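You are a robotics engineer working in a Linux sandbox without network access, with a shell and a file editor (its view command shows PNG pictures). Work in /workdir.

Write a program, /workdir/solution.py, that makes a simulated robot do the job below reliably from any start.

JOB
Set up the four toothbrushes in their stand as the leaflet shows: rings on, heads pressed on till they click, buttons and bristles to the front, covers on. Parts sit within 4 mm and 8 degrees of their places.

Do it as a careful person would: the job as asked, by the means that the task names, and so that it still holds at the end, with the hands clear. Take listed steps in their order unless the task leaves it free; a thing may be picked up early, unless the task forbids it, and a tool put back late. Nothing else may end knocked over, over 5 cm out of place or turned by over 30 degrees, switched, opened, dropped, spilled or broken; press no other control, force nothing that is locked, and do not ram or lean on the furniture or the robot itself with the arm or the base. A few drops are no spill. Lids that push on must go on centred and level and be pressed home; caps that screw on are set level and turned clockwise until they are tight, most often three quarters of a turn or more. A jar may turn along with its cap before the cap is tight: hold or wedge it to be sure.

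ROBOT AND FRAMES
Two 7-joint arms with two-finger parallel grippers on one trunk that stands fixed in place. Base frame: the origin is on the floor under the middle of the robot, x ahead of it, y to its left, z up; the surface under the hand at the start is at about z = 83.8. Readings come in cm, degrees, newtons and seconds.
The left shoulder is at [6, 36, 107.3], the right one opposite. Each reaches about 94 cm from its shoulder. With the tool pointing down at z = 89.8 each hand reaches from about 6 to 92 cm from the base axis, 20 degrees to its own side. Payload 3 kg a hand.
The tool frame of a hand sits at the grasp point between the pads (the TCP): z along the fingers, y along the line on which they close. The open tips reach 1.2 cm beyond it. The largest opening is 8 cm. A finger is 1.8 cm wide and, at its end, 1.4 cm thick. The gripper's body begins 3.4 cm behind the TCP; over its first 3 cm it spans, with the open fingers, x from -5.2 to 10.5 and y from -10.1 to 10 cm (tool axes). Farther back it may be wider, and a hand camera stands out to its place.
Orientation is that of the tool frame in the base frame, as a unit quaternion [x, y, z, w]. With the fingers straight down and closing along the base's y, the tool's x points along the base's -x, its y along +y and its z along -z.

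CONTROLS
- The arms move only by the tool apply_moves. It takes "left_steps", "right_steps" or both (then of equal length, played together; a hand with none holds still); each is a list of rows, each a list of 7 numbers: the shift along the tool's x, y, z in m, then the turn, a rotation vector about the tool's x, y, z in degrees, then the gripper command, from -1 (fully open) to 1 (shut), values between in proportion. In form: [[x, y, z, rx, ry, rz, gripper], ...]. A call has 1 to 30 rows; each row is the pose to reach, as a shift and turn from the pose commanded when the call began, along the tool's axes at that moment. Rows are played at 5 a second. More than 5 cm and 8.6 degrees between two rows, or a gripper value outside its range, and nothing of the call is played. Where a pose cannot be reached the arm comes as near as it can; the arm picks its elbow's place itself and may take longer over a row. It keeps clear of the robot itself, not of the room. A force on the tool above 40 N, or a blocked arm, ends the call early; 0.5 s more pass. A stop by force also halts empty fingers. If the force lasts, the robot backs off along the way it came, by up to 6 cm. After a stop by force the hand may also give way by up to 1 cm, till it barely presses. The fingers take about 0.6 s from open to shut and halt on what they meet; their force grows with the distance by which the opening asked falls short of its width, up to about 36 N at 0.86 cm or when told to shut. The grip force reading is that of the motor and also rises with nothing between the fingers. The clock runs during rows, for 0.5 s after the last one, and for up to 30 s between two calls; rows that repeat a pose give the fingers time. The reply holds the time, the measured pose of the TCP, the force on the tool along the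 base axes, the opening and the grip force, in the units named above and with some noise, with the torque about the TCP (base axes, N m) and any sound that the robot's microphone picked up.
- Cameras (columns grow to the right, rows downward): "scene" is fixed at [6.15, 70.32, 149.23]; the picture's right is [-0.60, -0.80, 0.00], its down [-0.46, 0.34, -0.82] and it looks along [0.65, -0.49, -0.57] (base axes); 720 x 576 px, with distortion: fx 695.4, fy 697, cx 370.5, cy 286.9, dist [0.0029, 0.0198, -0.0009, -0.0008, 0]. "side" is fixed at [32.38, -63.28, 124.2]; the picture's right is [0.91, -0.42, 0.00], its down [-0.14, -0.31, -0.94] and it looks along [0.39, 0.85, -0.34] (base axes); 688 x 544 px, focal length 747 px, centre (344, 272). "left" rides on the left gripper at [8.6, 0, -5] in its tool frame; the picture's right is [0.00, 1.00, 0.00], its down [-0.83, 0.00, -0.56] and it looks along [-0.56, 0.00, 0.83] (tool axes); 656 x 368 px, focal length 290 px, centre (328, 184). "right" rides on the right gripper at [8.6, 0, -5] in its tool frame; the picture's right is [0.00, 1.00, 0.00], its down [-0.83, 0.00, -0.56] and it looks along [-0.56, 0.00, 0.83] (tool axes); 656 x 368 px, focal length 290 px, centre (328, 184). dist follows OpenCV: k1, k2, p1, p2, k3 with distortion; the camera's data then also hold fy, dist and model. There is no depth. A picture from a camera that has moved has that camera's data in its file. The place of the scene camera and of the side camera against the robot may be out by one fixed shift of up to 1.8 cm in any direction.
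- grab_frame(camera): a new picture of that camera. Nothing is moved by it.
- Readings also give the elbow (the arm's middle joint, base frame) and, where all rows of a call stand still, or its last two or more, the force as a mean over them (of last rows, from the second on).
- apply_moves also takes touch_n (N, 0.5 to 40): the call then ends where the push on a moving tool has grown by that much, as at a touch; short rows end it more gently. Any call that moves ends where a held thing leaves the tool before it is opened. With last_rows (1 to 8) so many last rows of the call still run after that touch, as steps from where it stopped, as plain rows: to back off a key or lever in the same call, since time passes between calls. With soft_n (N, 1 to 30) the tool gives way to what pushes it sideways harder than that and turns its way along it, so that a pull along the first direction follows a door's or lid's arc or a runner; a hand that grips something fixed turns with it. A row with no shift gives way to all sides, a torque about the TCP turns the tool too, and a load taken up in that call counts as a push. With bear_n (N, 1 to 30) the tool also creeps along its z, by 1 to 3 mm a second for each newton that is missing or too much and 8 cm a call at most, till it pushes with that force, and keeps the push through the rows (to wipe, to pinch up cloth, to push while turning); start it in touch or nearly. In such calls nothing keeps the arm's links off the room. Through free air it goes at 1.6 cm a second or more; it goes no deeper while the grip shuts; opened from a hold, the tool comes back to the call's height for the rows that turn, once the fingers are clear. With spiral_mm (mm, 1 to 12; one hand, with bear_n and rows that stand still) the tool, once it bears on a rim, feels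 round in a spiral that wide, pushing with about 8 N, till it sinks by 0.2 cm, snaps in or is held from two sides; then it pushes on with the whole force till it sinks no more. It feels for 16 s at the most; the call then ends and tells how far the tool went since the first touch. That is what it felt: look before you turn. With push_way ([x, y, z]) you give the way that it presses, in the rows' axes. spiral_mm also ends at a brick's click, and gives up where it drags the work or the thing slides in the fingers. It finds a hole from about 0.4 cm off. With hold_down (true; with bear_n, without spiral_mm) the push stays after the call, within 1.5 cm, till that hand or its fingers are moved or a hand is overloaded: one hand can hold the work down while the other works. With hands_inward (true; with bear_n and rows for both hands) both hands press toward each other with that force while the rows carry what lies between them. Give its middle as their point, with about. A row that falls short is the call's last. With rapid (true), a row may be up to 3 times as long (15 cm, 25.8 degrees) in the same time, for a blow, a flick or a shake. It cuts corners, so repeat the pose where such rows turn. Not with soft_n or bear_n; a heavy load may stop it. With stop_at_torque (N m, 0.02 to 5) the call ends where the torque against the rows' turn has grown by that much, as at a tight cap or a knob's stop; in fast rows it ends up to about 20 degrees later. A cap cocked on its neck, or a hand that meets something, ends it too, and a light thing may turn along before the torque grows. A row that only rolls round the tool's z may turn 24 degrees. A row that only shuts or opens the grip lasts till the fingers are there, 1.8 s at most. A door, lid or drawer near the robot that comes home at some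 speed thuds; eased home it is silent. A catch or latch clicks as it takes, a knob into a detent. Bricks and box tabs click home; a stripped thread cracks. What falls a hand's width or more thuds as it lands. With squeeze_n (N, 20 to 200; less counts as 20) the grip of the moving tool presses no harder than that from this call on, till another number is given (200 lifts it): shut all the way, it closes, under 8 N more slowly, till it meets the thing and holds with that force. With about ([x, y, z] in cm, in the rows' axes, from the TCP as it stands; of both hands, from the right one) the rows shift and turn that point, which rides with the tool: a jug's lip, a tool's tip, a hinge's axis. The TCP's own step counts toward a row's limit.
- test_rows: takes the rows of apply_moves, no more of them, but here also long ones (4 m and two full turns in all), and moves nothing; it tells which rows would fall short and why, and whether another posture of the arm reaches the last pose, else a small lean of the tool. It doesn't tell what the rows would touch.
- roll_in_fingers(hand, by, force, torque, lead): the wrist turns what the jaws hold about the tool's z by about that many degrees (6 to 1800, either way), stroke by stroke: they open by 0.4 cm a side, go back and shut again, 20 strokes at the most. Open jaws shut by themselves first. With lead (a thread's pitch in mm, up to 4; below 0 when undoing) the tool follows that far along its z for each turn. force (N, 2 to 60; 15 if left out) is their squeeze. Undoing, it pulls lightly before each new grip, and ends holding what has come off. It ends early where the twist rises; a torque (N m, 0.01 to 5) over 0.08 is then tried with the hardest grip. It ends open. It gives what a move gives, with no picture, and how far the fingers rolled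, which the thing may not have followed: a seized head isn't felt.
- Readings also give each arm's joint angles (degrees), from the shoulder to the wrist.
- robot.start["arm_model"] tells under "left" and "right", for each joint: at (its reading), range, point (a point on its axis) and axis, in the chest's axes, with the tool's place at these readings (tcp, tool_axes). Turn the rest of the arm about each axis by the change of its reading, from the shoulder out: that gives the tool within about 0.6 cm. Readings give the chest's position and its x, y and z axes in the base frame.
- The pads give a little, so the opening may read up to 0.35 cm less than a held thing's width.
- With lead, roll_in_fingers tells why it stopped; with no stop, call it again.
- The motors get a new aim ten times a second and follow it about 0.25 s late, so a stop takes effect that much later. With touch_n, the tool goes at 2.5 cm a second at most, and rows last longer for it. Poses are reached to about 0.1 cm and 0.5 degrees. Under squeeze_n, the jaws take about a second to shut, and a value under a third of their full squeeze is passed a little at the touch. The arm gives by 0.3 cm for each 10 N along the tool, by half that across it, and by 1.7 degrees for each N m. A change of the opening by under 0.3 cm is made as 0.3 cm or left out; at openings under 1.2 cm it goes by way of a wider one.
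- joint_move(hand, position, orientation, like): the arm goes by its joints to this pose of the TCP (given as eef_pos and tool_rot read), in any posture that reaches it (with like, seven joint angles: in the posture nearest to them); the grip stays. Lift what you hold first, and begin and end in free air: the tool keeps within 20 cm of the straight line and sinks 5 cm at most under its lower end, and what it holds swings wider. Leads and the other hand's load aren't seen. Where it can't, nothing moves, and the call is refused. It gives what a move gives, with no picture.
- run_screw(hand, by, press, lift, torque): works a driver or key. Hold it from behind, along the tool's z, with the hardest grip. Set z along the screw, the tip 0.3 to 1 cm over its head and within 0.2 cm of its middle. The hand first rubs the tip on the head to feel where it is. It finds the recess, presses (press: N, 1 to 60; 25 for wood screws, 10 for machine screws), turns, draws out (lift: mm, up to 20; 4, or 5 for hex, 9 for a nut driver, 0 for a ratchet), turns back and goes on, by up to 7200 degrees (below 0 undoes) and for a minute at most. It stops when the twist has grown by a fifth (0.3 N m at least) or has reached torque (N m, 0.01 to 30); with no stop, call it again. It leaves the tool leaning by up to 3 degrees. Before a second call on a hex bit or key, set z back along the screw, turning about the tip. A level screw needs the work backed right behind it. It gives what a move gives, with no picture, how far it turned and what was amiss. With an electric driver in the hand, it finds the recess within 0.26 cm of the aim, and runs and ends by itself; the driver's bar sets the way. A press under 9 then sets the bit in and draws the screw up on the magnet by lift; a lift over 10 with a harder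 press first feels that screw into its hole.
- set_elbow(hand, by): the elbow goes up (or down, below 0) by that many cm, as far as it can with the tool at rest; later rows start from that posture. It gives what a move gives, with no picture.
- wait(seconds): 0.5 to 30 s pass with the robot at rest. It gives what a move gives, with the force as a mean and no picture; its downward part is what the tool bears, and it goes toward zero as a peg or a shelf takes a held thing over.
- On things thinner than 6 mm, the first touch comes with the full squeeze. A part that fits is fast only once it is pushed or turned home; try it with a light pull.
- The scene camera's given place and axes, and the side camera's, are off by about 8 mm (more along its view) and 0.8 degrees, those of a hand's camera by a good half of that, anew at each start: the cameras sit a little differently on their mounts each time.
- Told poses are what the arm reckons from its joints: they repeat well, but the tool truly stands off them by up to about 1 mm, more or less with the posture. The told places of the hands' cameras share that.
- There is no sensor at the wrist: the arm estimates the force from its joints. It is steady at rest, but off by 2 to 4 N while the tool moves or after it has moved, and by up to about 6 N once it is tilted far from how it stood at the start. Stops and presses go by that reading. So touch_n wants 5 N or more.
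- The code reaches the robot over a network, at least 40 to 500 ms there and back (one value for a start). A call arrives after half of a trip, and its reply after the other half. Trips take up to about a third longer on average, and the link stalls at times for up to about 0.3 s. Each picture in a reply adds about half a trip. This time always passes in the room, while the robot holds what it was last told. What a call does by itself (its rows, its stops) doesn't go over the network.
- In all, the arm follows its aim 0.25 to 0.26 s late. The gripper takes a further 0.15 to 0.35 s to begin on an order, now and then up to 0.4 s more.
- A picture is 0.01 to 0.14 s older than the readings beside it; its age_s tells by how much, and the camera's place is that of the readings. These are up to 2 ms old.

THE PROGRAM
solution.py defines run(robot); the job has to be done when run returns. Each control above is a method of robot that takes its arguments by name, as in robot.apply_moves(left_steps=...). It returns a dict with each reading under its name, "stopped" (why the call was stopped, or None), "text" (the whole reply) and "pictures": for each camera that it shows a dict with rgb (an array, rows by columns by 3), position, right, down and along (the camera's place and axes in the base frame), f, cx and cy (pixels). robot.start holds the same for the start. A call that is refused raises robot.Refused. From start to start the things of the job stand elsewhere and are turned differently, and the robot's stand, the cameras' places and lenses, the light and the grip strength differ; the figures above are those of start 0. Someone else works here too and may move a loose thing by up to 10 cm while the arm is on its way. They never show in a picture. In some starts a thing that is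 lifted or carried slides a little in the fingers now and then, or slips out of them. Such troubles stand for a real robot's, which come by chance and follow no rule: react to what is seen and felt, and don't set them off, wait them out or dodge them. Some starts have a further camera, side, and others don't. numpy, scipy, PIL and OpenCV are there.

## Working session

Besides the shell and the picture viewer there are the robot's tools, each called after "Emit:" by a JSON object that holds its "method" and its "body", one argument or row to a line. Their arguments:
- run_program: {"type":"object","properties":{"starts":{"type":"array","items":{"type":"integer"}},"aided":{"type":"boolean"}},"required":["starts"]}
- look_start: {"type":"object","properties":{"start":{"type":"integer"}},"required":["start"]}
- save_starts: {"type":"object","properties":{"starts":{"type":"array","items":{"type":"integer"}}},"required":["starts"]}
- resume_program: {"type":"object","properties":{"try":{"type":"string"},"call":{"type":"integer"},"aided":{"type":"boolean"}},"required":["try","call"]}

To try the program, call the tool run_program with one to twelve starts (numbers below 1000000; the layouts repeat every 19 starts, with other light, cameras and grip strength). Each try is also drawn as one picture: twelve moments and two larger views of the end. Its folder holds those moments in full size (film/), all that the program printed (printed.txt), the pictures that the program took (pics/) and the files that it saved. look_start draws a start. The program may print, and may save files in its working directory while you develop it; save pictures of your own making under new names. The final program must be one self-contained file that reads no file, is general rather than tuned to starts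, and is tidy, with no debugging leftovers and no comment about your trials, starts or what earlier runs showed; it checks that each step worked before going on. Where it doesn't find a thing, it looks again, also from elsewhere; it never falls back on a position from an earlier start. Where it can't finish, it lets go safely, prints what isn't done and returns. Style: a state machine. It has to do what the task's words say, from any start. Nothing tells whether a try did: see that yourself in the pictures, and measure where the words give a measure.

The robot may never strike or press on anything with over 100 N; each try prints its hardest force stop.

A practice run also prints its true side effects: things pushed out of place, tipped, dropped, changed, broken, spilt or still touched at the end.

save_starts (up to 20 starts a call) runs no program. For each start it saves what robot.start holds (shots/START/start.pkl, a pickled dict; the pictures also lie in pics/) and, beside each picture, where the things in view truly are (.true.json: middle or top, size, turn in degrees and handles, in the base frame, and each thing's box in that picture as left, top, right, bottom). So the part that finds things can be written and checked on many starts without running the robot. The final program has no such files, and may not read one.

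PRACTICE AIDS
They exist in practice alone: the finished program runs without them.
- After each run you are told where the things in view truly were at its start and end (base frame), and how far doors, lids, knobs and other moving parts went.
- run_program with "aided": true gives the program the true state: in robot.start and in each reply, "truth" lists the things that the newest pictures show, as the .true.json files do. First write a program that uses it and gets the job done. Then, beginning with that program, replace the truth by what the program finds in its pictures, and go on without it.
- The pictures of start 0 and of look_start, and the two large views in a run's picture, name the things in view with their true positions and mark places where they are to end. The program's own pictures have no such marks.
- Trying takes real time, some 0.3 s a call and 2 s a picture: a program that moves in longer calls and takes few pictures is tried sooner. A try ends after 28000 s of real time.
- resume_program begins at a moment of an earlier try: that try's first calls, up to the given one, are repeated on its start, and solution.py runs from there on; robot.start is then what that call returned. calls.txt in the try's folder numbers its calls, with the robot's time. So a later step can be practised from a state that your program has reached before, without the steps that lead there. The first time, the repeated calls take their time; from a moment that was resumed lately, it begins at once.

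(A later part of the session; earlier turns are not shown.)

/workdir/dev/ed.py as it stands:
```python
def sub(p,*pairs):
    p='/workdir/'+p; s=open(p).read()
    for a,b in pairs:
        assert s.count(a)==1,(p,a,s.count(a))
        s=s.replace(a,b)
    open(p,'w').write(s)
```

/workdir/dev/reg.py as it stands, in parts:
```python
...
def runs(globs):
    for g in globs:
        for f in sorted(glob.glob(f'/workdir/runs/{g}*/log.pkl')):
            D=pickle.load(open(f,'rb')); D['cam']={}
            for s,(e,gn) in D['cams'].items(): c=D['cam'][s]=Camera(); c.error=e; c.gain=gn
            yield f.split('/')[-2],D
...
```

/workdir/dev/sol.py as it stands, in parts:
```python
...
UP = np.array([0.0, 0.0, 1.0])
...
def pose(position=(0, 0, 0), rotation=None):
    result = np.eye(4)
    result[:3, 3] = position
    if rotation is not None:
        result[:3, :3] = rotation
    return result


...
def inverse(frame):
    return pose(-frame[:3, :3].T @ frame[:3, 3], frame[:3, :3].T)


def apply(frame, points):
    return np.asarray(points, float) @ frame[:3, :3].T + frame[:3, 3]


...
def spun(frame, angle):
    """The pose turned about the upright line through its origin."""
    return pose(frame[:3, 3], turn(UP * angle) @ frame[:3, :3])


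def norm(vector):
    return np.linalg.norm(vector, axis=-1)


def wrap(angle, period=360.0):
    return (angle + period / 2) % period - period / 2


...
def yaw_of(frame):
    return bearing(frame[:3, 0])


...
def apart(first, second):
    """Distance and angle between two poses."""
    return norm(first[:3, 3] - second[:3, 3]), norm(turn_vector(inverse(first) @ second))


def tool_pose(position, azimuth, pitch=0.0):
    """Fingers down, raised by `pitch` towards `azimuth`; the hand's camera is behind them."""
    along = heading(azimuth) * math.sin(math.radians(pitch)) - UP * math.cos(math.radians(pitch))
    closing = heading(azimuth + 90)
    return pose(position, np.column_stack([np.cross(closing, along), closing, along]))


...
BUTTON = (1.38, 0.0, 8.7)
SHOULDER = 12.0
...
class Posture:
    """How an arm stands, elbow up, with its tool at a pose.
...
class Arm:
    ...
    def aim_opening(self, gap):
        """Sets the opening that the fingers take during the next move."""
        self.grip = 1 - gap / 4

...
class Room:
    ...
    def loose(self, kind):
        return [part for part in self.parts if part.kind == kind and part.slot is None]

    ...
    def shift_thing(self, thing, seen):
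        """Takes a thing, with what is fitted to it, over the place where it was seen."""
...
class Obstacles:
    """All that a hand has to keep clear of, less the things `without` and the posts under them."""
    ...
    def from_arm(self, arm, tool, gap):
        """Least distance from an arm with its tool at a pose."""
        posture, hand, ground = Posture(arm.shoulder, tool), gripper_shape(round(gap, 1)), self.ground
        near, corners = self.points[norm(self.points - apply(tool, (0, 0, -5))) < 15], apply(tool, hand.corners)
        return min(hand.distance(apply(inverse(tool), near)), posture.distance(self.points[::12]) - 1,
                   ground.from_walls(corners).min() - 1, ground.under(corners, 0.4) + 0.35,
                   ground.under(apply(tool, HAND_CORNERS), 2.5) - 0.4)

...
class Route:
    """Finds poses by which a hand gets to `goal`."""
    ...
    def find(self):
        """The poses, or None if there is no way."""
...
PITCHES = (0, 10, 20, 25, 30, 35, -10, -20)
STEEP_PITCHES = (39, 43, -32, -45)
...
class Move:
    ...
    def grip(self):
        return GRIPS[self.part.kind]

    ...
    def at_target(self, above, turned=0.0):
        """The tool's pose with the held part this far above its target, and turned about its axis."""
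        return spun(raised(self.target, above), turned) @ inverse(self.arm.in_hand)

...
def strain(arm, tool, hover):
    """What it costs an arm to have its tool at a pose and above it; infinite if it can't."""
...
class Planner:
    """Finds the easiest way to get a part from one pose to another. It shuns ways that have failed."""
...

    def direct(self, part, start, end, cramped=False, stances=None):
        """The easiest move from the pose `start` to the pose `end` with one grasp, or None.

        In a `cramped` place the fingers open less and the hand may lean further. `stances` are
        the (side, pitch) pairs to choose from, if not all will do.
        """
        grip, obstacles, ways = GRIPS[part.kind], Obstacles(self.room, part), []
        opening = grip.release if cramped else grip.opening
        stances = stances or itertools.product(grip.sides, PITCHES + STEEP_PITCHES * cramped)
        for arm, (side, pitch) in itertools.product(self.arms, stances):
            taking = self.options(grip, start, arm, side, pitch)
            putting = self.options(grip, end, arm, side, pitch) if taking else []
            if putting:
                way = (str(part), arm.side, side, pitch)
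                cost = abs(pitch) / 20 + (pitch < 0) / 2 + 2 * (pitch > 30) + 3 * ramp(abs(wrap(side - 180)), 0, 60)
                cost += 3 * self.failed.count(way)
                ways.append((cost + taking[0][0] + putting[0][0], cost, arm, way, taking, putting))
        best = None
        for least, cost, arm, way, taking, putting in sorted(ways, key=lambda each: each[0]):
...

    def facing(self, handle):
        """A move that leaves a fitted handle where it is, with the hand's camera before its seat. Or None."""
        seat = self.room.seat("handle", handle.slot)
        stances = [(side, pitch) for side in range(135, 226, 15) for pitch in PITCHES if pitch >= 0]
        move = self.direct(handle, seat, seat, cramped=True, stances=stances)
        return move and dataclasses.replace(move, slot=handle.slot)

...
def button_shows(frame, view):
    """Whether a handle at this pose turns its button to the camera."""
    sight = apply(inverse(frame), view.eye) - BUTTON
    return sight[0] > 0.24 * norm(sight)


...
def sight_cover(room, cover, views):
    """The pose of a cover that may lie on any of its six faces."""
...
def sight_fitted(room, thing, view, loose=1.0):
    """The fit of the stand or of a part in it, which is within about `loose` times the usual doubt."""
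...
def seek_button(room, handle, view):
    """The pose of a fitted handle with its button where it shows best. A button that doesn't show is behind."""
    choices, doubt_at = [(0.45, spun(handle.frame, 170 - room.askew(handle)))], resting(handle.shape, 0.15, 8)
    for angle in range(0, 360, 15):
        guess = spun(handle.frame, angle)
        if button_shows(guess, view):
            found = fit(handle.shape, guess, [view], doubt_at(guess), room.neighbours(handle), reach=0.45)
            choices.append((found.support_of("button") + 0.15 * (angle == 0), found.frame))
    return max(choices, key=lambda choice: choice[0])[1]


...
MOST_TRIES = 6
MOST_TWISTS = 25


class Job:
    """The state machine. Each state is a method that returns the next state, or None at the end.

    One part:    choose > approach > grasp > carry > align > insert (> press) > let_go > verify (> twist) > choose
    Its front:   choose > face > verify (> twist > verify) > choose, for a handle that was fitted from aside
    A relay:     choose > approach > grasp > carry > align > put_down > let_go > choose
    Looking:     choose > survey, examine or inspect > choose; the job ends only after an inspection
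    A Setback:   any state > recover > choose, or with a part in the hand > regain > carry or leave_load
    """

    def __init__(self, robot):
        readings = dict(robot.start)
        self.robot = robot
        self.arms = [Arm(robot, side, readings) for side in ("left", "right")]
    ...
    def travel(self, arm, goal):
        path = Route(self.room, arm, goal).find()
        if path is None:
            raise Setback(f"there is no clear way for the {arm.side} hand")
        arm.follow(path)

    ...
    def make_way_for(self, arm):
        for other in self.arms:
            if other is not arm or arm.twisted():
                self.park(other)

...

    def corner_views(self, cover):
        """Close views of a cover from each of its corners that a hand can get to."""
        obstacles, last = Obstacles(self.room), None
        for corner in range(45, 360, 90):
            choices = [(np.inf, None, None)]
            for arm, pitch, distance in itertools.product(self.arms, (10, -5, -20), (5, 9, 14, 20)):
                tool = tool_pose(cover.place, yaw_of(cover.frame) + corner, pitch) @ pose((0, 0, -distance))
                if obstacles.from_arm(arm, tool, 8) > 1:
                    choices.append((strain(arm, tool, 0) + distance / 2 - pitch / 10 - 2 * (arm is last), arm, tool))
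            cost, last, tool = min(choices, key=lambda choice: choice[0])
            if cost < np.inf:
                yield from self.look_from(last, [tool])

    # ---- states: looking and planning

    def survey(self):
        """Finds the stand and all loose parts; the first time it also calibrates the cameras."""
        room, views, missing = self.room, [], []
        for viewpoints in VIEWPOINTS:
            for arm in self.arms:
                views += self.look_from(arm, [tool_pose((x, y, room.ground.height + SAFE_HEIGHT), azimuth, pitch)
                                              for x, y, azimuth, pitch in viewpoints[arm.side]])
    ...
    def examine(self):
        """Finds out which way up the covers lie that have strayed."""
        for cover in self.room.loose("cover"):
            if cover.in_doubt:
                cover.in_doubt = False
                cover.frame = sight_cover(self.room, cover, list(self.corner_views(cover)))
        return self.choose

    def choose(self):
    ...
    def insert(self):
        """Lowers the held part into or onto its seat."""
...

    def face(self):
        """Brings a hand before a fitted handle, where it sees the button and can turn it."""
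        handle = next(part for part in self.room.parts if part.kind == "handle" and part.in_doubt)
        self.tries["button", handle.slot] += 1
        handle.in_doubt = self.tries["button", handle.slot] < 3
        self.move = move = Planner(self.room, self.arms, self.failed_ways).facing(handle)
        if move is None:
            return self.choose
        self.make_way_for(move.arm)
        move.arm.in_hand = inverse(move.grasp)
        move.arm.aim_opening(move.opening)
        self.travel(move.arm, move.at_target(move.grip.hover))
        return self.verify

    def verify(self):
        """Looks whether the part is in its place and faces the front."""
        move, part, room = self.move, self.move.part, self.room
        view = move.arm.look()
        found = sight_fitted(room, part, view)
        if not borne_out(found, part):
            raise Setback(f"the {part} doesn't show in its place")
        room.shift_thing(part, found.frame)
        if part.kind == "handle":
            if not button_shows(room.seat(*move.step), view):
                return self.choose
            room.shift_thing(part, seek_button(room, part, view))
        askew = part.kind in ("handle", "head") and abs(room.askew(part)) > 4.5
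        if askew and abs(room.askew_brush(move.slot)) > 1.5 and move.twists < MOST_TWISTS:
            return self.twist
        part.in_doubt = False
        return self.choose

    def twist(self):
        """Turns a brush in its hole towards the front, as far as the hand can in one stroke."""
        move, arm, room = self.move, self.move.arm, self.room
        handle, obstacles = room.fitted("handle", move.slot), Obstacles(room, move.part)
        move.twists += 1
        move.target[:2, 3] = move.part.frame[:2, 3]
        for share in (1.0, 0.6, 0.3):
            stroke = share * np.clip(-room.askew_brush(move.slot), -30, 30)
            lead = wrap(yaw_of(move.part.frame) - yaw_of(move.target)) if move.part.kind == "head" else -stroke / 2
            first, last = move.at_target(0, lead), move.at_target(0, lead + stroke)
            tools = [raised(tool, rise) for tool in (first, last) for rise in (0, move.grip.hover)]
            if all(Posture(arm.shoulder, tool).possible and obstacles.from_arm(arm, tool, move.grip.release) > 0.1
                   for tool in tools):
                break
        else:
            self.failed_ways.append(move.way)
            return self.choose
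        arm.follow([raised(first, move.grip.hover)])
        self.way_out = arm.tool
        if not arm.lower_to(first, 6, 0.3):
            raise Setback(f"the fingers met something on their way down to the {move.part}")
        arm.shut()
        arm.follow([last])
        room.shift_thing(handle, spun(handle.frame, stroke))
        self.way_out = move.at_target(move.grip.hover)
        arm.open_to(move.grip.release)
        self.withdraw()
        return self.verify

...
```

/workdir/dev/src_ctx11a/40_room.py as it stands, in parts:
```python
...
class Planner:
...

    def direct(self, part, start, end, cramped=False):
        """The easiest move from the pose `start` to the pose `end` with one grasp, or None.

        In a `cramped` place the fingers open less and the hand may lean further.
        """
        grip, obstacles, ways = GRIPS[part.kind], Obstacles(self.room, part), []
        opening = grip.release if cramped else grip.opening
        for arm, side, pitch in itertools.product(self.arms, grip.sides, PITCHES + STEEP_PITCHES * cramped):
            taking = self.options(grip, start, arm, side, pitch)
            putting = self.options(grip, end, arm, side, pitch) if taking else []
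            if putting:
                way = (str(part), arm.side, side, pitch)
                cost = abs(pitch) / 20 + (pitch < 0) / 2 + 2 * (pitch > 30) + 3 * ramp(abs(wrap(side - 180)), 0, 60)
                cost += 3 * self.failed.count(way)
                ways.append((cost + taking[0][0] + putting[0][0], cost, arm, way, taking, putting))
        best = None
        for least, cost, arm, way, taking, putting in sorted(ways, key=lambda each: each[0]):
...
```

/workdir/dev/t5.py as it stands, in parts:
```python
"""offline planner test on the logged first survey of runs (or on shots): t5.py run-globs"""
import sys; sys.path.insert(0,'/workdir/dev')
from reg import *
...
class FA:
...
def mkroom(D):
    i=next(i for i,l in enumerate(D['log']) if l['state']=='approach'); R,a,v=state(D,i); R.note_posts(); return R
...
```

```bash
cd /workdir; export OMP_NUM_THREADS=1; python3 - <<'E'
import sys,re; sys.path.insert(0,'/workdir/dev')
from ed import sub
sub('src/40_room.py',
('''    def direct(self, part, start, end, cramped=False, stances=None):
''','''    def direct(self, part, start, end, cramped=False):
'''),
('''        In a `cramped` place the fingers open less and the hand may lean further. `stances` are
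        the (side, pitch) pairs to choose from, if not all will do.
''','''        In a `cramped` place the fingers open less and the hand may lean further.
'''),
('''        stances = stances or itertools.product(grip.sides, PITCHES + STEEP_PITCHES * cramped)
        for arm, (side, pitch) in itertools.product(self.arms, stances):
''','''        for arm, side, pitch in itertools.product(self.arms, grip.sides, PITCHES + STEEP_PITCHES * cramped):
'''),
('''    def facing(self, handle):
        """A move that leaves a fitted handle where it is, with the hand's camera before its seat. Or None."""
        seat = self.room.seat("handle", handle.slot)
        stances = [(side, pitch) for side in range(135, 226, 15) for pitch in PITCHES if pitch >= 0]
        move = self.direct(handle, seat, seat, cramped=True, stances=stances)
''','''    def turning(self, handle):
        """A move that takes hold of a fitted handle where it is, or None."""
        seat = self.room.seat("handle", handle.slot)
        move = self.direct(handle, seat, seat, cramped=True)
'''))
sub('src/45_stock.py',
('''with its button where it shows best. A button that doesn't show is behind."""''','''with its button where it shows best, or else just out of sight."""'''),
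('170 - room.askew','110 - room.askew'))
s=open('src/50_job.py').read()
a=s.index('    def corner_views'); b=s.index('    # ---- states: looking and planning')
s=s[:a]+'''    def close_view(self, point, azimuths, pitches, distances):
        """A list with one view of a point, from the best of these directions and distances; empty if none will do."""
        obstacles, choices = Obstacles(self.room), [(np.inf, None, None)]
        for arm, azimuth, pitch, distance in itertools.product(self.arms, azimuths, pitches, distances):
            tool = tool_pose(point, azimuth, pitch) @ pose((0, 0, -distance))
            if obstacles.from_arm(arm, tool, 8) > 1:
                poorness = distance / 2 - pitch / 10 + abs(azimuth - azimuths[0]) / 20
                choices.append((poorness + strain(arm, tool, 0) + apart(arm.tool, tool)[0] / 20, arm, tool))
        cost, arm, tool = min(choices, key=lambda choice: choice[0])
        return list(self.look_from(arm, [tool])) if cost < np.inf else []

'''+s[b:]
a=s.index('    def face(self)'); b=s.index('    def verify(self)')
s=s[:a]+s[b:]
open('src/50_job.py','w').write(s)
sub('src/50_job.py',
('''                cover.in_doubt = False
                cover.frame = sight_cover(self.room, cover, list(self.corner_views(cover)))
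        return self.choose
''','''                cover.in_doubt, views = False, []
                for corner in yaw_of(cover.frame) + np.arange(45, 360, 90):
                    views += self.close_view(cover.place, [corner], (10, -5, -20), (5, 9, 14, 20))
                cover.frame = sight_cover(self.room, cover, views)
        return self.choose

    def face(self):
        """Looks from the front at a fitted handle whose turn is in doubt, and goes to turn it if need be."""
        room = self.room
        handle = next(part for part in room.parts if part.kind == "handle" and part.in_doubt)
        self.tries["button", handle.slot] += 1
        handle.in_doubt = self.tries["button", handle.slot] < MOST_TRIES - 1
        azimuths = yaw_of(room.stand.frame) + np.array([180, 160, 200, 140, 220])
        for view in self.close_view(apply(handle.frame, UP * SHOULDER), azimuths, (15, 30), (6, 9, 13, 18)):
            room.shift_thing(handle, sight_fitted(room, handle, view).frame)
            room.shift_thing(handle, seek_button(room, handle, view))
        if abs(room.askew(handle)) > MOST_ASKEW:
            self.move = move = Planner(room, self.arms, self.failed_ways).turning(handle)
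            if move:
                self.make_way_for(move.arm)
                move.arm.in_hand = inverse(move.grasp)
                move.arm.aim_opening(move.opening)
                self.travel(move.arm, move.at_target(move.grip.hover))
                return self.verify
        handle.in_doubt = False
        return self.choose
'''),
('''        if part.kind == "handle":
            if not button_shows(room.seat(*move.step), view):
                return self.choose
            room.shift_thing(part, seek_button(room, part, view))
        askew = part.kind in ("handle", "head") and abs(room.askew(part)) > 4.5
''','''        judged = part.kind == "handle" and button_shows(room.seat(*move.step), view)
        if judged:
            room.shift_thing(part, seek_button(room, part, view))
        askew = part.kind in ("handle", "head") and abs(room.askew(part)) > MOST_ASKEW
'''),
('''        part.in_doubt = False
        return self.choose

    def twist''','''        part.in_doubt = part.in_doubt and not judged
        return self.choose

    def twist'''),
('''MOST_TWISTS = 25
''','''MOST_TWISTS = 25
MOST_ASKEW = 4.5
'''),
('''    Its front:   choose > face > verify (> twist > verify) > choose, for a handle that was fitted from aside
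''','''    A handle:    if its button didn't show from there, choose > face (> verify > twist) > choose
'''))
E
python3 dev/build.py; awk 'length>120' dev/sol.py; cat > dev/t11.py <<'E'
"""front views and turning moves for all layouts: t11.py run-globs"""
import sys; sys.path.insert(0,'/workdir/dev')
from t5 import *
seen=set()
class J:
    def look_from(s,a,tools):
        s.got=(a,tools[0],Route(s.room,a,tools[0]).find() is not None); return [1]
for name,D in runs(sys.argv[1:]):
    n=int(name.split('start')[1])%19
    if n in seen: continue
    seen.add(n); R=mkroom(D); A=[FA('left'),FA('right')]; out=[]
    H=[]; j=J(); j.room=R; j.arms=A
    for s in range(4):
        p=next(p for p in R.loose('handle') if p.colour==R.colours['handle'][s]); p.frame=R.seat('handle',s); p.slot=s; H.append(p)
    for p in H:
        v=Job.close_view(j,apply(p.frame,UP*SHOULDER),yaw_of(R.stand.frame)+np.array([180,160,200,140,220]),(15,30),(6,9,13,18))
        if v:
            a,t,ok=j.got; to=apply(inverse(p.frame),apply(t,(8.6,0,-5)))-BUTTON; w=f"{a.side[0]}{'' if ok else ' NOROUTE'} cos{to[0]/norm(to):.2f} d{norm(to):.0f}"
        else: w='NOVIEW'
        m=Planner(R,A,[]).turning(p)
        if not m: out.append(w+' NONE'); continue
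        m.arm.in_hand=inverse(m.grasp); O=Obstacles(R,p)
        ok=next((sh for sh in (1,.6,.3) if all(Posture(m.arm.shoulder,t).possible and O.from_arm(m.arm,t,3.4)>.1 for t in [m.at_target(r,a*sh) for r in (0,6) for a in (-15,15)])),0)
        out.append(f"{w} {m.arm.side[0]} {wrap(m.way[2]-180):.0f}/{m.way[3]:.0f} {ok}")
    print(n,' | '.join(out),flush=True)
E
time python3 dev/t11.py '032*' '028*' '027*' '023*' '02[014-6]*' | sort -n
```

```text
0 l cos0.80 d14 l 0/0 1 | l cos0.80 d14 l 0/0 1 | l cos0.80 d14 l 0/0 1 | l cos0.64 d15 l 0/0 1
1 l cos0.80 d14 l 0/10 0.6 | l cos0.80 d14 l 0/10 0.6 | l cos0.80 d14 l 0/25 0.6 | r cos0.80 d14 r 15/30 1
2 l cos0.80 d14 l 0/10 0.6 | l cos0.80 d14 l 0/20 0.6 | l cos0.80 d14 l 0/25 0.6 | l cos0.80 d14 l 0/30 0.6
3 l cos0.80 d14 l 0/0 1 | l cos0.80 d14 l 0/0 1 | l cos0.80 d14 l 0/0 1 | l cos0.80 d14 l 0/10 0.6
4 l cos0.80 d14 l 0/0 1 | l cos0.80 d14 l -45/0 1 | l cos0.80 d14 l 0/10 0.6 | r cos0.80 d14 r 0/10 0.6
5 l cos0.80 d14 l 0/0 1 | l cos0.80 d14 l 0/0 1 | l cos0.80 d14 l -45/0 1 | l cos0.80 d14 l 0/10 0.6
6 l cos0.80 d14 l 0/10 0.6 | l cos0.80 d14 l 0/10 0.6 | l cos0.80 d14 l 0/10 0.6 | l cos0.80 d14 l 0/10 0.6
7 l cos0.80 d14 l 0/0 1 | l cos0.80 d14 l 0/10 0.6 | l cos0.80 d14 l 0/10 0.6 | r cos0.80 d14 r 15/20 1
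8 l cos0.80 d14 l -45/0 1 | l cos0.80 d14 l -45/0 1 | l cos0.80 d14 l -45/0 1 | l cos0.80 d14 l 0/10 0.6
9 r cos0.80 d14 r -45/0 1 | r cos0.80 d14 l -45/0 1 | r cos0.75 d14 l -120/10 1 | r cos0.75 d14 l -120/20 0
10 l cos0.80 d14 l 0/10 0.6 | l cos0.80 d14 l 0/10 0.6 | l cos0.80 d14 l 0/10 0.6 | l cos0.80 d14 l 0/20 0.6
11 l cos0.80 d14 l 0/0 1 | l cos0.80 d14 l 0/0 1 | l cos0.80 d14 l 0/0 1 | l cos0.80 d14 l 0/0 1
12 l cos0.80 d14 l -45/0 1 | l cos0.80 d14 l -45/0 1 | l cos0.80 d14 l -45/0 1 | l cos0.80 d14 l 0/10 0.6
13 l cos0.80 d14 l 0/0 1 | l cos0.80 d14 l 0/0 1 | l cos0.80 d14 l 0/0 1 | l cos0.80 d14 l 0/0 1
14 l cos0.80 d14 l 0/10 0.6 | l cos0.80 d14 l 0/10 0.6 | l cos0.80 d14 l 0/20 0.6 | l cos0.80 d14 l 0/25 0.6
15 l cos0.80 d14 l -15/20 1 | l cos0.80 d14 l 0/25 0.6 | l cos0.80 d14 l 0/30 0.6 | r cos0.80 d14 r 15/30 1
16 l cos0.80 d14 l 0/10 0.6 | l cos0.80 d14 l 0/10 0.6 | l cos0.80 d14 l 0/10 0.6 | l cos0.80 d14 l 0/10 0.6
17 l cos0.80 d14 l 0/10 0.6 | l cos0.80 d14 l 0/10 0.6 | l cos0.80 d14 l 0/20 0.6 | l cos0.80 d14 l 0/30 0.6
18 l cos0.80 d14 l -15/20 1 | l cos0.80 d14 l 0/30 0.6 | l cos0.80 d14 l 0/30 0.6 | r cos0.80 d14 r 15/30 1
real	0m51.642s
user	0m49.729s
sys	0m1.622s
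```

```bash
cd /workdir; export OMP_NUM_THREADS=1; python3 - <<'E'
import sys,re; sys.path.insert(0,'/workdir/dev')
from ed import sub
sub('src/50_job.py',
('''        for share in (1.0, 0.6, 0.3):
''','''        for share, before in itertools.product((1.0, 0.6, 0.3), (0.5, 0.0, 1.0)):
'''),
('''            lead = wrap(yaw_of(move.part.frame) - yaw_of(move.target)) if move.part.kind == "head" else -stroke / 2
''','''            lead = -before * stroke if move.part is handle else wrap(yaw_of(move.part.frame) - yaw_of(move.target))
'''))
E
cat > dev/wrongyaw.py <<'E'
# dev: spoil the handles' turn after the first survey, and stop after the handles
_survey4 = Job.survey; _DONE = []
def _survey5(self):
    r = _survey4(self)
    if not _DONE:
        _DONE.append(1)
        for part, by in zip(sorted(self.room.loose("handle"), key=lambda p: p.colour), (40, -75, 180, 120)):
            part.frame = spun(part.frame, by)
    return r
Job.survey = _survey5
_approach = Job.approach
Job.approach = lambda self: None if self.move.part.kind != "handle" else _approach(self)
E
python3 dev/build.py dev/hook.py dev/wrongyaw.py; awk 'length>120' dev/sol.py
```

```text
(no output)
```

Emit:
{"method": "run_program", "body": {
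  "starts": [28,20,23],
  "aided": true
}}

```text
start 28: the program ran to its end; ended at 747 s after 313 calls; force stops 0; side effects: none; picture: runs/040_start28/film.png
truly, at the start (base frame, cm): toothbrush stand middle [73.9, 5.1, 85.6], turned 2.0 degrees; teal toothbrush handle middle [76.9, 30.8, 92.0], turned -88.0 degrees; yellow marker ring middle [67.7, 37.1, 85.0], turned -88.0 degrees; blue brush cover middle [69.5, -13.3, 85.8], turned -85.0 degrees; black toothbrush handle middle [76.5, 44.0, 92.0], turned -88.0 degrees; red marker ring middle [68.1, 23.9, 85.0], turned -88.0 degrees; blue brush cover middle [70.1, -19.9, 85.8], turned -85.0 degrees; pink toothbrush handle middle [77.1, 24.2, 92.0], turned -88.0 degrees; green marker ring middle [67.6, 43.7, 85.0], turned -88.0 degrees; blue brush cover middle [70.0, -28.4, 85.8], turned 101.0 degrees; purple toothbrush handle middle [76.7, 37.4, 92.0], turned -88.0 degrees; orange marker ring middle [67.9, 30.5, 85.0], turned -88.0 degrees; blue brush cover middle [71.3, -33.0, 85.8], turned -85.0 degrees; white brush head middle [78.3, -12.5, 88.2], turned -85.0 degrees; white brush head middle [79.0, -19.1, 88.2], turned -45.0 degrees; white brush head middle [79.6, -25.6, 88.2], turned -115.0 degrees
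truly, at the end (base frame, cm): toothbrush stand middle [73.8, 5.1, 85.6], turned 2.0 degrees; teal toothbrush handle middle [66.3, 4.8, 92.1], turned 1.0 degrees; yellow marker ring middle [67.7, 37.1, 85.0], turned -88.0 degrees; blue brush cover middle [69.5, -13.3, 85.8], turned -85.0 degrees; black toothbrush handle middle [71.3, 5.0, 92.1], turned 1.0 degrees; red marker ring middle [68.1, 23.9, 85.0], turned -88.0 degrees; blue brush cover middle [70.1, -19.9, 85.8], turned -85.0 degrees; pink toothbrush handle middle [76.4, 5.2, 92.1], turned 63.0 degrees; green marker ring middle [67.6, 43.7, 85.0], turned -88.0 degrees; blue brush cover middle [70.0, -28.4, 85.8], turned 101.0 degrees; purple toothbrush handle middle [81.4, 5.4, 92.1], turned 3.0 degrees; orange marker ring middle [67.9, 30.5, 85.0], turned -88.0 degrees; blue brush cover middle [71.3, -33.0, 85.8], turned -85.0 degrees; white brush head middle [78.3, -12.5, 88.2], turned -85.0 degrees; white brush head middle [79.0, -19.1, 88.2], turned -45.0 degrees; white brush head middle [79.6, -25.6, 88.2], turned -115.0 degrees
Not done: the ring of brush 1 from the left isn't fitted.
Not done: the ring of brush 2 from the left isn't fitted.
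Not done: the ring of brush 3 from the left isn't fitted.
Not done: the ring of brush 4 from the left isn't fitted.
Not done: the head of brush 1 from the left isn't fitted.
Not done: the head of brush 2 from the left isn't fitted.
Not done: the head of brush 3 from the left isn't fitted.
Not done: the head of brush 4 from the left isn't fitted.
Not done: the cover of brush 1 from the left isn't fitted.
Not done: the cover of brush 2 from the left isn't fitted.
Not done: the cover of brush 3 from the left isn't fitted.
Not done: the cover of brush 4 from the left isn't fitted.

start 20: the program ran to its end; ended at 557 s after 266 calls; force stops 0; side effects: none; picture: runs/040_start20/film.png
truly, at the start (base frame, cm): toothbrush stand middle [78.5, 7.2, 85.6], turned -78.0 degrees; teal toothbrush handle middle [78.4, 31.1, 92.0], turned -85.0 degrees; yellow marker ring middle [68.8, 36.9, 85.0], turned -85.0 degrees; blue brush cover middle [69.9, -11.3, 85.8], turned -93.0 degrees; black toothbrush handle middle [77.2, 44.2, 92.0], turned -85.0 degrees; red marker ring middle [70.0, 23.7, 85.0], turned -85.0 degrees; blue brush cover middle [67.6, -18.7, 85.8], turned -160.0 degrees; pink toothbrush handle middle [78.9, 24.5, 92.0], turned -85.0 degrees; green marker ring middle [68.2, 43.4, 85.0], turned -85.0 degrees; blue brush cover middle [67.4, -26.0, 85.8], turned -56.0 degrees; purple toothbrush handle middle [77.8, 37.7, 92.0], turned -85.0 degrees; orange marker ring middle [69.4, 30.3, 85.0], turned -85.0 degrees; blue brush cover middle [69.0, -31.1, 85.8], turned -93.0 degrees; white brush head middle [78.8, -11.7, 88.2], turned -93.0 degrees; white brush head middle [78.5, -18.4, 88.2], turned -53.0 degrees; white brush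 head middle [78.2, -24.9, 88.2], turned -123.0 degrees
truly, at the end (base frame, cm): toothbrush stand middle [78.5, 7.1, 85.6], turned -78.0 degrees; teal toothbrush handle middle [76.9, 14.5, 92.1], turned -79.0 degrees; yellow marker ring middle [68.8, 36.9, 85.0], turned -85.0 degrees; blue brush cover middle [69.9, -11.3, 85.8], turned -93.0 degrees; black toothbrush handle middle [78.0, 9.6, 92.1], turned -78.0 degrees; red marker ring middle [70.0, 23.7, 85.0], turned -85.0 degrees; blue brush cover middle [67.6, -18.7, 85.8], turned -160.0 degrees; pink toothbrush handle middle [78.9, 4.7, 92.1], turned -76.0 degrees; green marker ring middle [68.2, 43.4, 85.0], turned -85.0 degrees; blue brush cover middle [67.4, -26.0, 85.8], turned -56.0 degrees; purple toothbrush handle middle [80.1, -0.3, 92.1], turned -77.0 degrees; orange marker ring middle [69.4, 30.3, 85.0], turned -85.0 degrees; blue brush cover middle [69.0, -31.1, 85.8], turned -93.0 degrees; white brush head middle [78.8, -11.7, 88.2], turned -93.0 degrees; white brush head middle [78.5, -18.4, 88.2], turned -53.0 degrees; white brush head middle [78.2, -24.9, 88.2], turned -123.0 degrees
Not done: the ring of brush 1 from the left isn't fitted.
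Not done: the ring of brush 2 from the left isn't fitted.
Not done: the ring of brush 3 from the left isn't fitted.
Not done: the ring of brush 4 from the left isn't fitted.
Not done: the head of brush 1 from the left isn't fitted.
Not done: the head of brush 2 from the left isn't fitted.
Not done: the head of brush 3 from the left isn't fitted.
Not done: the head of brush 4 from the left isn't fitted.
Not done: the cover of brush 1 from the left isn't fitted.
Not done: the cover of brush 2 from the left isn't fitted.
Not done: the cover of brush 3 from the left isn't fitted.
Not done: the cover of brush 4 from the left isn't fitted.

start 23: the program ran to its end; ended at 717 s after 299 calls; force stops 0; side effects: none; picture: runs/040_start23/film.png
truly, at the start (base frame, cm): toothbrush stand middle [72.8, 6.7, 85.6], turned -82.0 degrees; teal toothbrush handle middle [78.3, 31.2, 92.0], turned -98.0 degrees; yellow marker ring middle [70.3, 39.0, 85.0], turned -98.0 degrees; blue brush cover middle [72.6, -10.2, 85.8], turned 22.0 degrees; black toothbrush handle middle [80.1, 44.3, 92.0], turned -98.0 degrees; red marker ring middle [68.5, 25.9, 85.0], turned -98.0 degrees; blue brush cover middle [70.2, -17.2, 85.8], turned -93.0 degrees; pink toothbrush handle middle [77.4, 24.6, 92.0], turned -98.0 degrees; green marker ring middle [71.2, 45.5, 85.0], turned -98.0 degrees; blue brush cover middle [71.4, -25.8, 85.8], turned -103.0 degrees; purple toothbrush handle middle [79.2, 37.7, 92.0], turned -98.0 degrees; orange marker ring middle [69.4, 32.4, 85.0], turned -98.0 degrees; blue brush cover middle [69.5, -30.4, 85.8], turned -93.0 degrees; white brush head middle [79.5, -11.2, 88.2], turned -93.0 degrees; white brush head middle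 [79.2, -17.8, 88.2], turned -53.0 degrees; white brush head middle [78.8, -24.3, 88.2], turned -123.0 degrees
truly, at the end (base frame, cm): toothbrush stand middle [72.7, 6.7, 85.6], turned -82.0 degrees; teal toothbrush handle middle [71.7, 14.2, 92.1], turned -78.0 degrees; yellow marker ring middle [70.3, 39.0, 85.0], turned -98.0 degrees; blue brush cover middle [72.6, -10.2, 85.8], turned 22.0 degrees; black toothbrush handle middle [72.5, 9.3, 92.1], turned -82.0 degrees; red marker ring middle [68.5, 25.9, 85.0], turned -98.0 degrees; blue brush cover middle [70.2, -17.2, 85.8], turned -93.0 degrees; pink toothbrush handle middle [73.1, 4.3, 92.1], turned -83.0 degrees; green marker ring middle [71.2, 45.5, 85.0], turned -98.0 degrees; blue brush cover middle [71.4, -25.8, 85.8], turned -103.0 degrees; purple toothbrush handle middle [73.7, -0.7, 92.1], turned -83.0 degrees; orange marker ring middle [69.4, 32.4, 85.0], turned -98.0 degrees; blue brush cover middle [69.5, -30.4, 85.8], turned -93.0 degrees; white brush head middle [79.5, -11.2, 88.2], turned -93.0 degrees; white brush head middle [79.2, -17.8, 88.2], turned -53.0 degrees; white brush head middle [78.8, -24.3, 88.2], turned -123.0 degrees
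Not done: the ring of brush 1 from the left isn't fitted.
Not done: the ring of brush 2 from the left isn't fitted.
Not done: the ring of brush 3 from the left isn't fitted.
Not done: the ring of brush 4 from the left isn't fitted.
Not done: the head of brush 1 from the left isn't fitted.
Not done: the head of brush 2 from the left isn't fitted.
Not done: the head of brush 3 from the left isn't fitted.
Not done: the head of brush 4 from the left isn't fitted.
Not done: the cover of brush 1 from the left isn't fitted.
Not done: the cover of brush 2 from the left isn't fitted.
Not done: the cover of brush 3 from the left isn't fitted.
Not done: the cover of brush 4 from the left isn't fitted.
```

```bash
cd /workdir; grep -v "play t\|sight_fitted\|^  twist" runs/040_start28/dev.txt | cut -c1-150 | tail -n +3 | head -90
```

```text
== call 30 t=68 cpu=35 purple handle at [76.68 37.31 84.62] -> 3  left side -120 pitch 25 cost 4.8
    sight_loose #12 purple handle d [-0.03  0.    0.01] -0 err [-0.03 -0.08  0.07] 180 lean 0.1/0
    sight_held #13 purple handle s 0.81/229 d [-0.04 -0.13 -0.04] [-0.21  0.27 -0.  ] err [ 0.   -0.01  0.02] -180 lean 0.1/0
  face
    seek_button #15 purple handle turn 112 askew 110 err [ 0.09 -0.02  0.05] -70 lean 0.0/0
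  face
    seek_button #21 purple handle turn 110 askew 110 err [-0.04 -0.1   0.05] 41 lean 0.0/0
  face
    seek_button #27 purple handle turn -41 askew -41 err [ 0.02 -0.06  0.03] 0 lean 0.1/0
  face
    seek_button #31 purple handle turn 0 askew 1 err [-0.01 -0.08  0.02] 0 lean 0.1/0
== call 165 t=423 cpu=41 pink handle at [77.07 24.07 84.62] -> 2  left side -45 pitch 0 cost 5.1
    sight_loose #32 pink handle d [-0.01 -0.01  0.02] 8 err [-0.06 -0.11  0.09] -70 lean 0.3/0
    sight_held #33 pink handle s 0.86/187 d [-0.03 -0.15  0.01] [-0.48 -0.02  5.47] err [-0.03  0.02  0.05] -63 lean 0.6/0
    sight_held #34 pink handle s 0.84/185 d [-0.01 -0.02 -0.01] [-0.03 -0.05  2.9 ] err [-0.01  0.01  0.06] -61 lean 0.4/0
    seek_button #35 pink handle turn -0 askew 1 err [-0.01  0.    0.05] -60 lean 0.1/0
== call 185 t=474 cpu=42 teal handle at [76.88 30.71 84.63] -> 0  left side -45 pitch 0 cost 3.0
    sight_loose #36 teal handle d [ 0.03  0.02 -0.01] 9 err [ 0.   -0.07  0.07] 130 lean 0.1/0
    sight_held #37 teal handle s 0.76/192 d [-0.07 -0.06 -0.  ] [-0.27  0.33 -0.19] err [ 0.   -0.09  0.03] 130 lean 0.5/0
    seek_button #38 teal handle turn 103 askew 110 err [-0.04  0.01  0.05] -121 lean 0.0/0
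    seek_button #39 teal handle turn 30 askew 110 err [-0.01 -0.04  0.05] -91 lean 0.0/0
    seek_button #40 teal handle turn 30 askew 110 err [-0.06 -0.07  0.05] -61 lean 0.0/0
    seek_button #41 teal handle turn 30 askew 110 err [-0.04 -0.03  0.05] -31 lean 0.0/0
    seek_button #42 teal handle turn 30 askew 110 err [-0.08  0.02  0.05] -1 lean 0.0/0
    seek_button #43 teal handle turn 30 askew 110 err [-0.01 -0.05  0.05] 30 lean 0.0/0
    seek_button #44 teal handle turn 30 askew 110 err [-0.08 -0.06  0.05] 59 lean 0.0/0
    seek_button #45 teal handle turn 30 askew 110 err [-0.02 -0.01  0.05] 89 lean 0.0/0
    seek_button #46 teal handle turn -88 askew -8 err [-0.07 -0.02  0.05] 1 lean 0.1/0
    seek_button #47 teal handle turn -0 askew -0 err [-0.04  0.02  0.06] 1 lean 0.1/0
== call 274 t=656 cpu=45 black handle at [76.52 43.89 84.61] -> 1  left side -45 pitch 0 cost 2.8
    sight_loose #48 black handle d [-0.01  0.03 -0.  ] 8 err [ 0.01 -0.08  0.05] 48 lean 0.1/0
    sight_held #49 black handle s 0.80/181 d [-0.12 -0.03  0.03] [-0.2   0.46  6.75] err [-0.01 -0.06  0.  ] 56 lean 0.6/0
    sight_held #50 black handle s 0.74/184 d [-0.01 -0.03 -0.01] [0.09 0.07 1.37] err [-0.06 -0.01  0.08] 57 lean 0.2/0
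    seek_button #51 black handle turn -57 askew -57 err [-0.01  0.03  0.04] 0 lean 0.1/0
    seek_button #52 black handle turn -0 askew -26 err [-0.1  -0.    0.05] 1 lean 0.2/0
    seek_button #53 black handle turn 0 askew 1 err [-0.07  0.02  0.05] 3 lean 0.1/0
  recover
end t=747 cpu=49 pics=54 setbacks=0
```

```bash
cd /workdir; ls src dev runs | head -120; wc -l src/*; cat src/45_stock.py
```

```text
dev:
__pycache__
at.py
at2.py
bt.py
build.py
cal0.py
cal00.py
cal005.pkl
cams0.pkl
colstat.py
dims.py
drop1.py
drop2.py
drop3.py
drops.txt
drops3.txt
ed.py
exh.py
fallback_030.py
fp.py
fpos.py
gm.py
heads.pkl
hg.py
hook.py
lean.py
lg.sh
lh.py
lib0.py
lib1.py
miss.py
mont.py
pix.pkl
pix.py
pr.sh
prep.pkl
prep.py
reg.py
resume.txt
rv.py
sol.py
src_ctx10a
src_ctx10b
src_ctx11a
src_ctx3
src_ctx4
src_ctx6a
src_ctx7a
src_ctx8a
src_ctx9a
stat.py
sv.py
t1.py
t10.py
t11.py
t2.py
t3.py
t4.py
t5.py
t6.py
t7.py
t8.py
t9.py
truth.py
truth.txt
try_cal.py
util.py
verbose.py
wrongyaw.py
wy.py
zv.py

runs:
002_start0
003_start0
005_start1
005_start12
005_start15
005_start17
005_start18
005_start2
005_start5
005_start9
006_start0
007_start0
008_start0
009_start0
010_start0
011_start0
012_start0
013_start0
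014_start0
014_start1
014_start9
015_start0
015_start1
015_start9
016_start10
016_start11
016_start12
016_start18
016_start2
016_start3
016_start4
016_start5
016_start6
016_start7
016_start8
016_start9
017_start2
018_start6
019_start7
020_start13
020_start18
020_start2
020_start7
021_start14
021_start16
021_start2
   113 src/00_head.py
   200 src/10_shapes.py
   420 src/20_vision.py
   338 src/25_finding.py
   189 src/30_arm.py
   583 src/40_room.py
   161 src/45_stock.py
   459 src/50_job.py
  2463 total


# --------------------------------------------------------------------------- keeping track

LEAST_SUPPORT = 0.3
HEAD_PERCH = 1.1  # how far above its seat a head rests on its shaft until it is pressed


def find_stand_again(room, views):
    """Looks for the stand, which may have been moved with what is in it. Returns whether it shows."""
    guesses, riders = [], []
    if room.stand:
        guesses.append(room.stand.frame)
        riders = [(part.shape, inverse(room.stand.frame) @ part.frame) for part in room.parts if part.slot is not None]
    feet = [(HOLE_PLACES[part.slot], frame) for part in room.parts if part.kind == "handle" and part.slot is not None
            for frame in find_standing("handle", part.colour, 1, views, room.ground, [])]
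    for (y, frame), (other_y, other) in itertools.combinations_with_replacement(feet, 2):
        yaw = yaw_of(frame) if y == other_y else bearing((other - frame)[:3, 3] / (other_y - y)) - 90
        guesses.append(upright([*frame[:2, 3], room.ground.height], yaw) @ pose((0, -y, 0)))
    frame = find_stand(views, room.ground.height, guesses, lambda guess: [(shape, guess @ on) for shape, on in riders])
    if frame is None:
        return False
    if room.stand:
        room.shift_thing(room.stand, frame)
    else:
        room.stand = Thing("stand", "white", upright([*frame[:2, 3], room.ground.height], yaw_of(frame)))
        for kind, names, table in zip(KINDS, (HANDLE_COLOURS, RING_COLOURS), read_labels(frame, views)):
            order = linear_sum_assignment(-table - 0.3 * np.eye(len(SLOTS)))[1]
            room.colours[kind] = tuple(names[index] for index in order)
    return True


def lacking(room):
    """How many parts of each kind and colour are not accounted for."""
    wanted = collections.Counter((kind, colour) for kind in KINDS for colour in room.colours[kind])
    return wanted - collections.Counter((part.kind, part.colour) for part in room.parts)


def note_seated(room, views):
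    """Notes parts that have dropped onto their own seats. A handle or a head counts as loose there."""
    for kind, slot in room.open_steps():
        if room.base(kind, slot):
            part = Thing(kind, room.colours[kind][slot], None, None if kind in ("handle", "head") else slot)
            seat = raised(room.seat(kind, slot), HEAD_PERCH * (kind == "head"))
            guesses = [spun(seat, yaw) for yaw in (LOOKS[kind][2] if part.slot is None else (0,))]
            found = locate(part.shape, guesses, views, room.bodies(), resting(part.shape, 0.15, 10, lift=0.25))
            if found.score > LOOKS[kind][3]:
                part.frame = found.frame
                room.parts.append(part)


def take_stock(room, views):
    """Finds the stand and the loose parts afresh. Returns the names of what doesn't show."""
    room.ground.map_out(views)
    known, at_first = room.loose("cover"), room.stand is None
    room.parts = [part for part in room.parts if part.slot is not None]
    missing = [] if find_stand_again(room, views) else ["stand"]
    note_seated(room, views)
    for (kind, colour), count in lacking(room).items():
        frames = find_standing(kind, colour, count, views, room.ground, room.bodies(), room.stand and room.stand.frame)
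        room.parts += [Thing(kind, colour, frame) for frame in frames]
    for (kind, colour), count in lacking(room).items():
        if kind in ("handle", "head"):
            frames = find_lying(kind, colour, count, views, room.ground, room.bodies())
            room.parts += [Thing(kind, colour, frame) for frame in frames]
    for cover in [] if at_first else room.loose("cover"):
        same = next((old for old in known if norm((old.place - cover.place)[:2]) < 0.8), None)
        cover.in_doubt = same is None or same.in_doubt
        if same and fallen(same.frame) and not same.in_doubt:
            cover.frame = same.frame
    room.note_posts()
    return missing + [str(Thing(kind, colour, None)) for kind, colour in lacking(room).elements()]


def borne_out(found, thing):
    """Whether a fit shows the thing with its own colour. A head that has fallen may hide its bristles."""
    own = found.support - 0.2 if fallen(found.frame) else found.support_of(thing.shape.pieces[0].colour)
    return min(found.support, own) > LEAST_SUPPORT


def button_shows(frame, view):
    """Whether a handle at this pose turns its button to the camera."""
    sight = apply(inverse(frame), view.eye) - BUTTON
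    return sight[0] > 0.24 * norm(sight)


def yaw_doubt(thing, frame, view, usual):
    """A standing handle's turn shows only from the side that has the button, a ring's not at all."""
    aside = thing.kind == "handle" and not fallen(frame) and not button_shows(frame, view)
    return 0.2 if thing.kind == "ring" or aside else usual


def sight_loose(room, part, view):
    """The pose of a loose part from close by; None if it isn't there."""
    give = (0.15, 1.5) if fallen(part.frame) else ()
    others, doubt_at = room.neighbours(part), resting(part.shape, 0.5, yaw_doubt(part, part.frame, view, 8), *give)
    found = fit(part.shape, part.frame, [view], doubt_at(part.frame), others, reach=0.5)
    if found.support < (0.55 if part.kind == "handle" else 0.7):
        yaws = (0,) if fallen(part.frame) or part.kind == "handle" else LOOKS[part.kind][2]
        again = locate(part.shape, turned_round(part.shape, part.frame, yaws), [view], others, doubt_at)
        found = max(found, again, key=lambda each: each.support)
    return found.frame if borne_out(found, part) else None


def sight_cover(room, cover, views):
    """The pose of a cover that may lie on any of its six faces."""
    shape, middle, fits = cover.shape, pose(cover.shape.middle), []
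    floor = apply(cover.frame, shape.corners)[:, 2].min()
    for rotation in (np.eye(3), turn((180, 0, 0)), *(turn(UP * yaw) @ turn((0, 90, 0)) for yaw in range(0, 360, 90))):
        guess = cover.frame @ middle @ pose(rotation=rotation) @ inverse(middle)
        guess = raised(guess, floor - apply(guess, shape.corners)[:, 2].min())
        found = fit(shape, guess, views, resting(shape, 0.3, 8, 0.1, 1)(guess), room.neighbours(cover))
        found.score = (found.borne_out - np.where(found.colours == "mouth", 0.45, 0.6)).sum()
        fits.append(found)
    return max(fits, key=lambda found: found.score).frame


def sight_fitted(room, thing, view, loose=1.0):
    """The fit of the stand or of a part in it, which is within about `loose` times the usual doubt."""
    if thing.kind == "stand":
        doubt = resting(thing.shape, 0.3 * loose, 2 * loose, lift=0.08, lean=0.1)
    else:
        yaw = yaw_doubt(thing, thing.frame, view, 5 * loose)
        doubt = resting(thing.shape, 0.25 * loose, yaw, lift=0.08 * loose, lean=0.5 * loose)
    return fit(thing.shape, thing.frame, [view], doubt(thing.frame), room.neighbours(thing), reach=0.45 * loose)


def in_place(room, part, view):
    """Whether a fitted part shows at its seat. A cover speaks for the head that it hides."""
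    shown = part.kind == "head" and room.fitted("cover", part.slot) or part
    return borne_out(sight_fitted(room, shown, view, loose=1.4), shown)


def seek_button(room, handle, view):
    """The pose of a fitted handle with its button where it shows best, or else just out of sight."""
    choices, doubt_at = [(0.45, spun(handle.frame, 110 - room.askew(handle)))], resting(handle.shape, 0.15, 8)
    for angle in range(0, 360, 15):
        guess = spun(handle.frame, angle)
        if button_shows(guess, view):
            found = fit(handle.shape, guess, [view], doubt_at(guess), room.neighbours(handle), reach=0.45)
            choices.append((found.support_of("button") + 0.15 * (angle == 0), found.frame))
    return max(choices, key=lambda choice: choice[0])[1]


def sight_held(room, arm, view, slid=False):
    """The fit of the part in a hand. If it has `slid`, it may hang far lower and askew."""
    view = View(view.picture, view.camera, view.tool, view.gap)
    shape, frame = arm.held_body()
    about = tool_pose(view.tool[:3, 3], bearing(view.tool[:3, 1]) - 90)
    flat_sided = arm.load.kind in ("head", "cover") and not slid
    doubt = Doubt(about, (0.06, 0.06, 0.07), (0.8, 1.0, 0.2 if flat_sided else yaw_doubt(arm.load, frame, view, 3)))
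    found = fit(shape, frame, [view], doubt, room.bodies(), reach=0.3)
    if slid or found.support < 0.5:
        spare = shape.corners[:, 2].max() - inverse(arm.in_hand)[2, 3] + FINGER_TIP
        guesses = [frame @ pose((0, 0, -drop)) for drop in np.arange(0, spare, 0.5)]
        loosely = Doubt(about, (0.3, 0.06, 0.3), (2.0, 3.0, 4 * doubt.sizes[5]))
        rough = locate(shape, guesses, [view], room.bodies(), lambda guess: loosely)
        again = fit(shape, rough.frame, [view], doubt, room.bodies(), reach=0.3)
        if again.support > found.support + 0.12:
            return again
    return found
```

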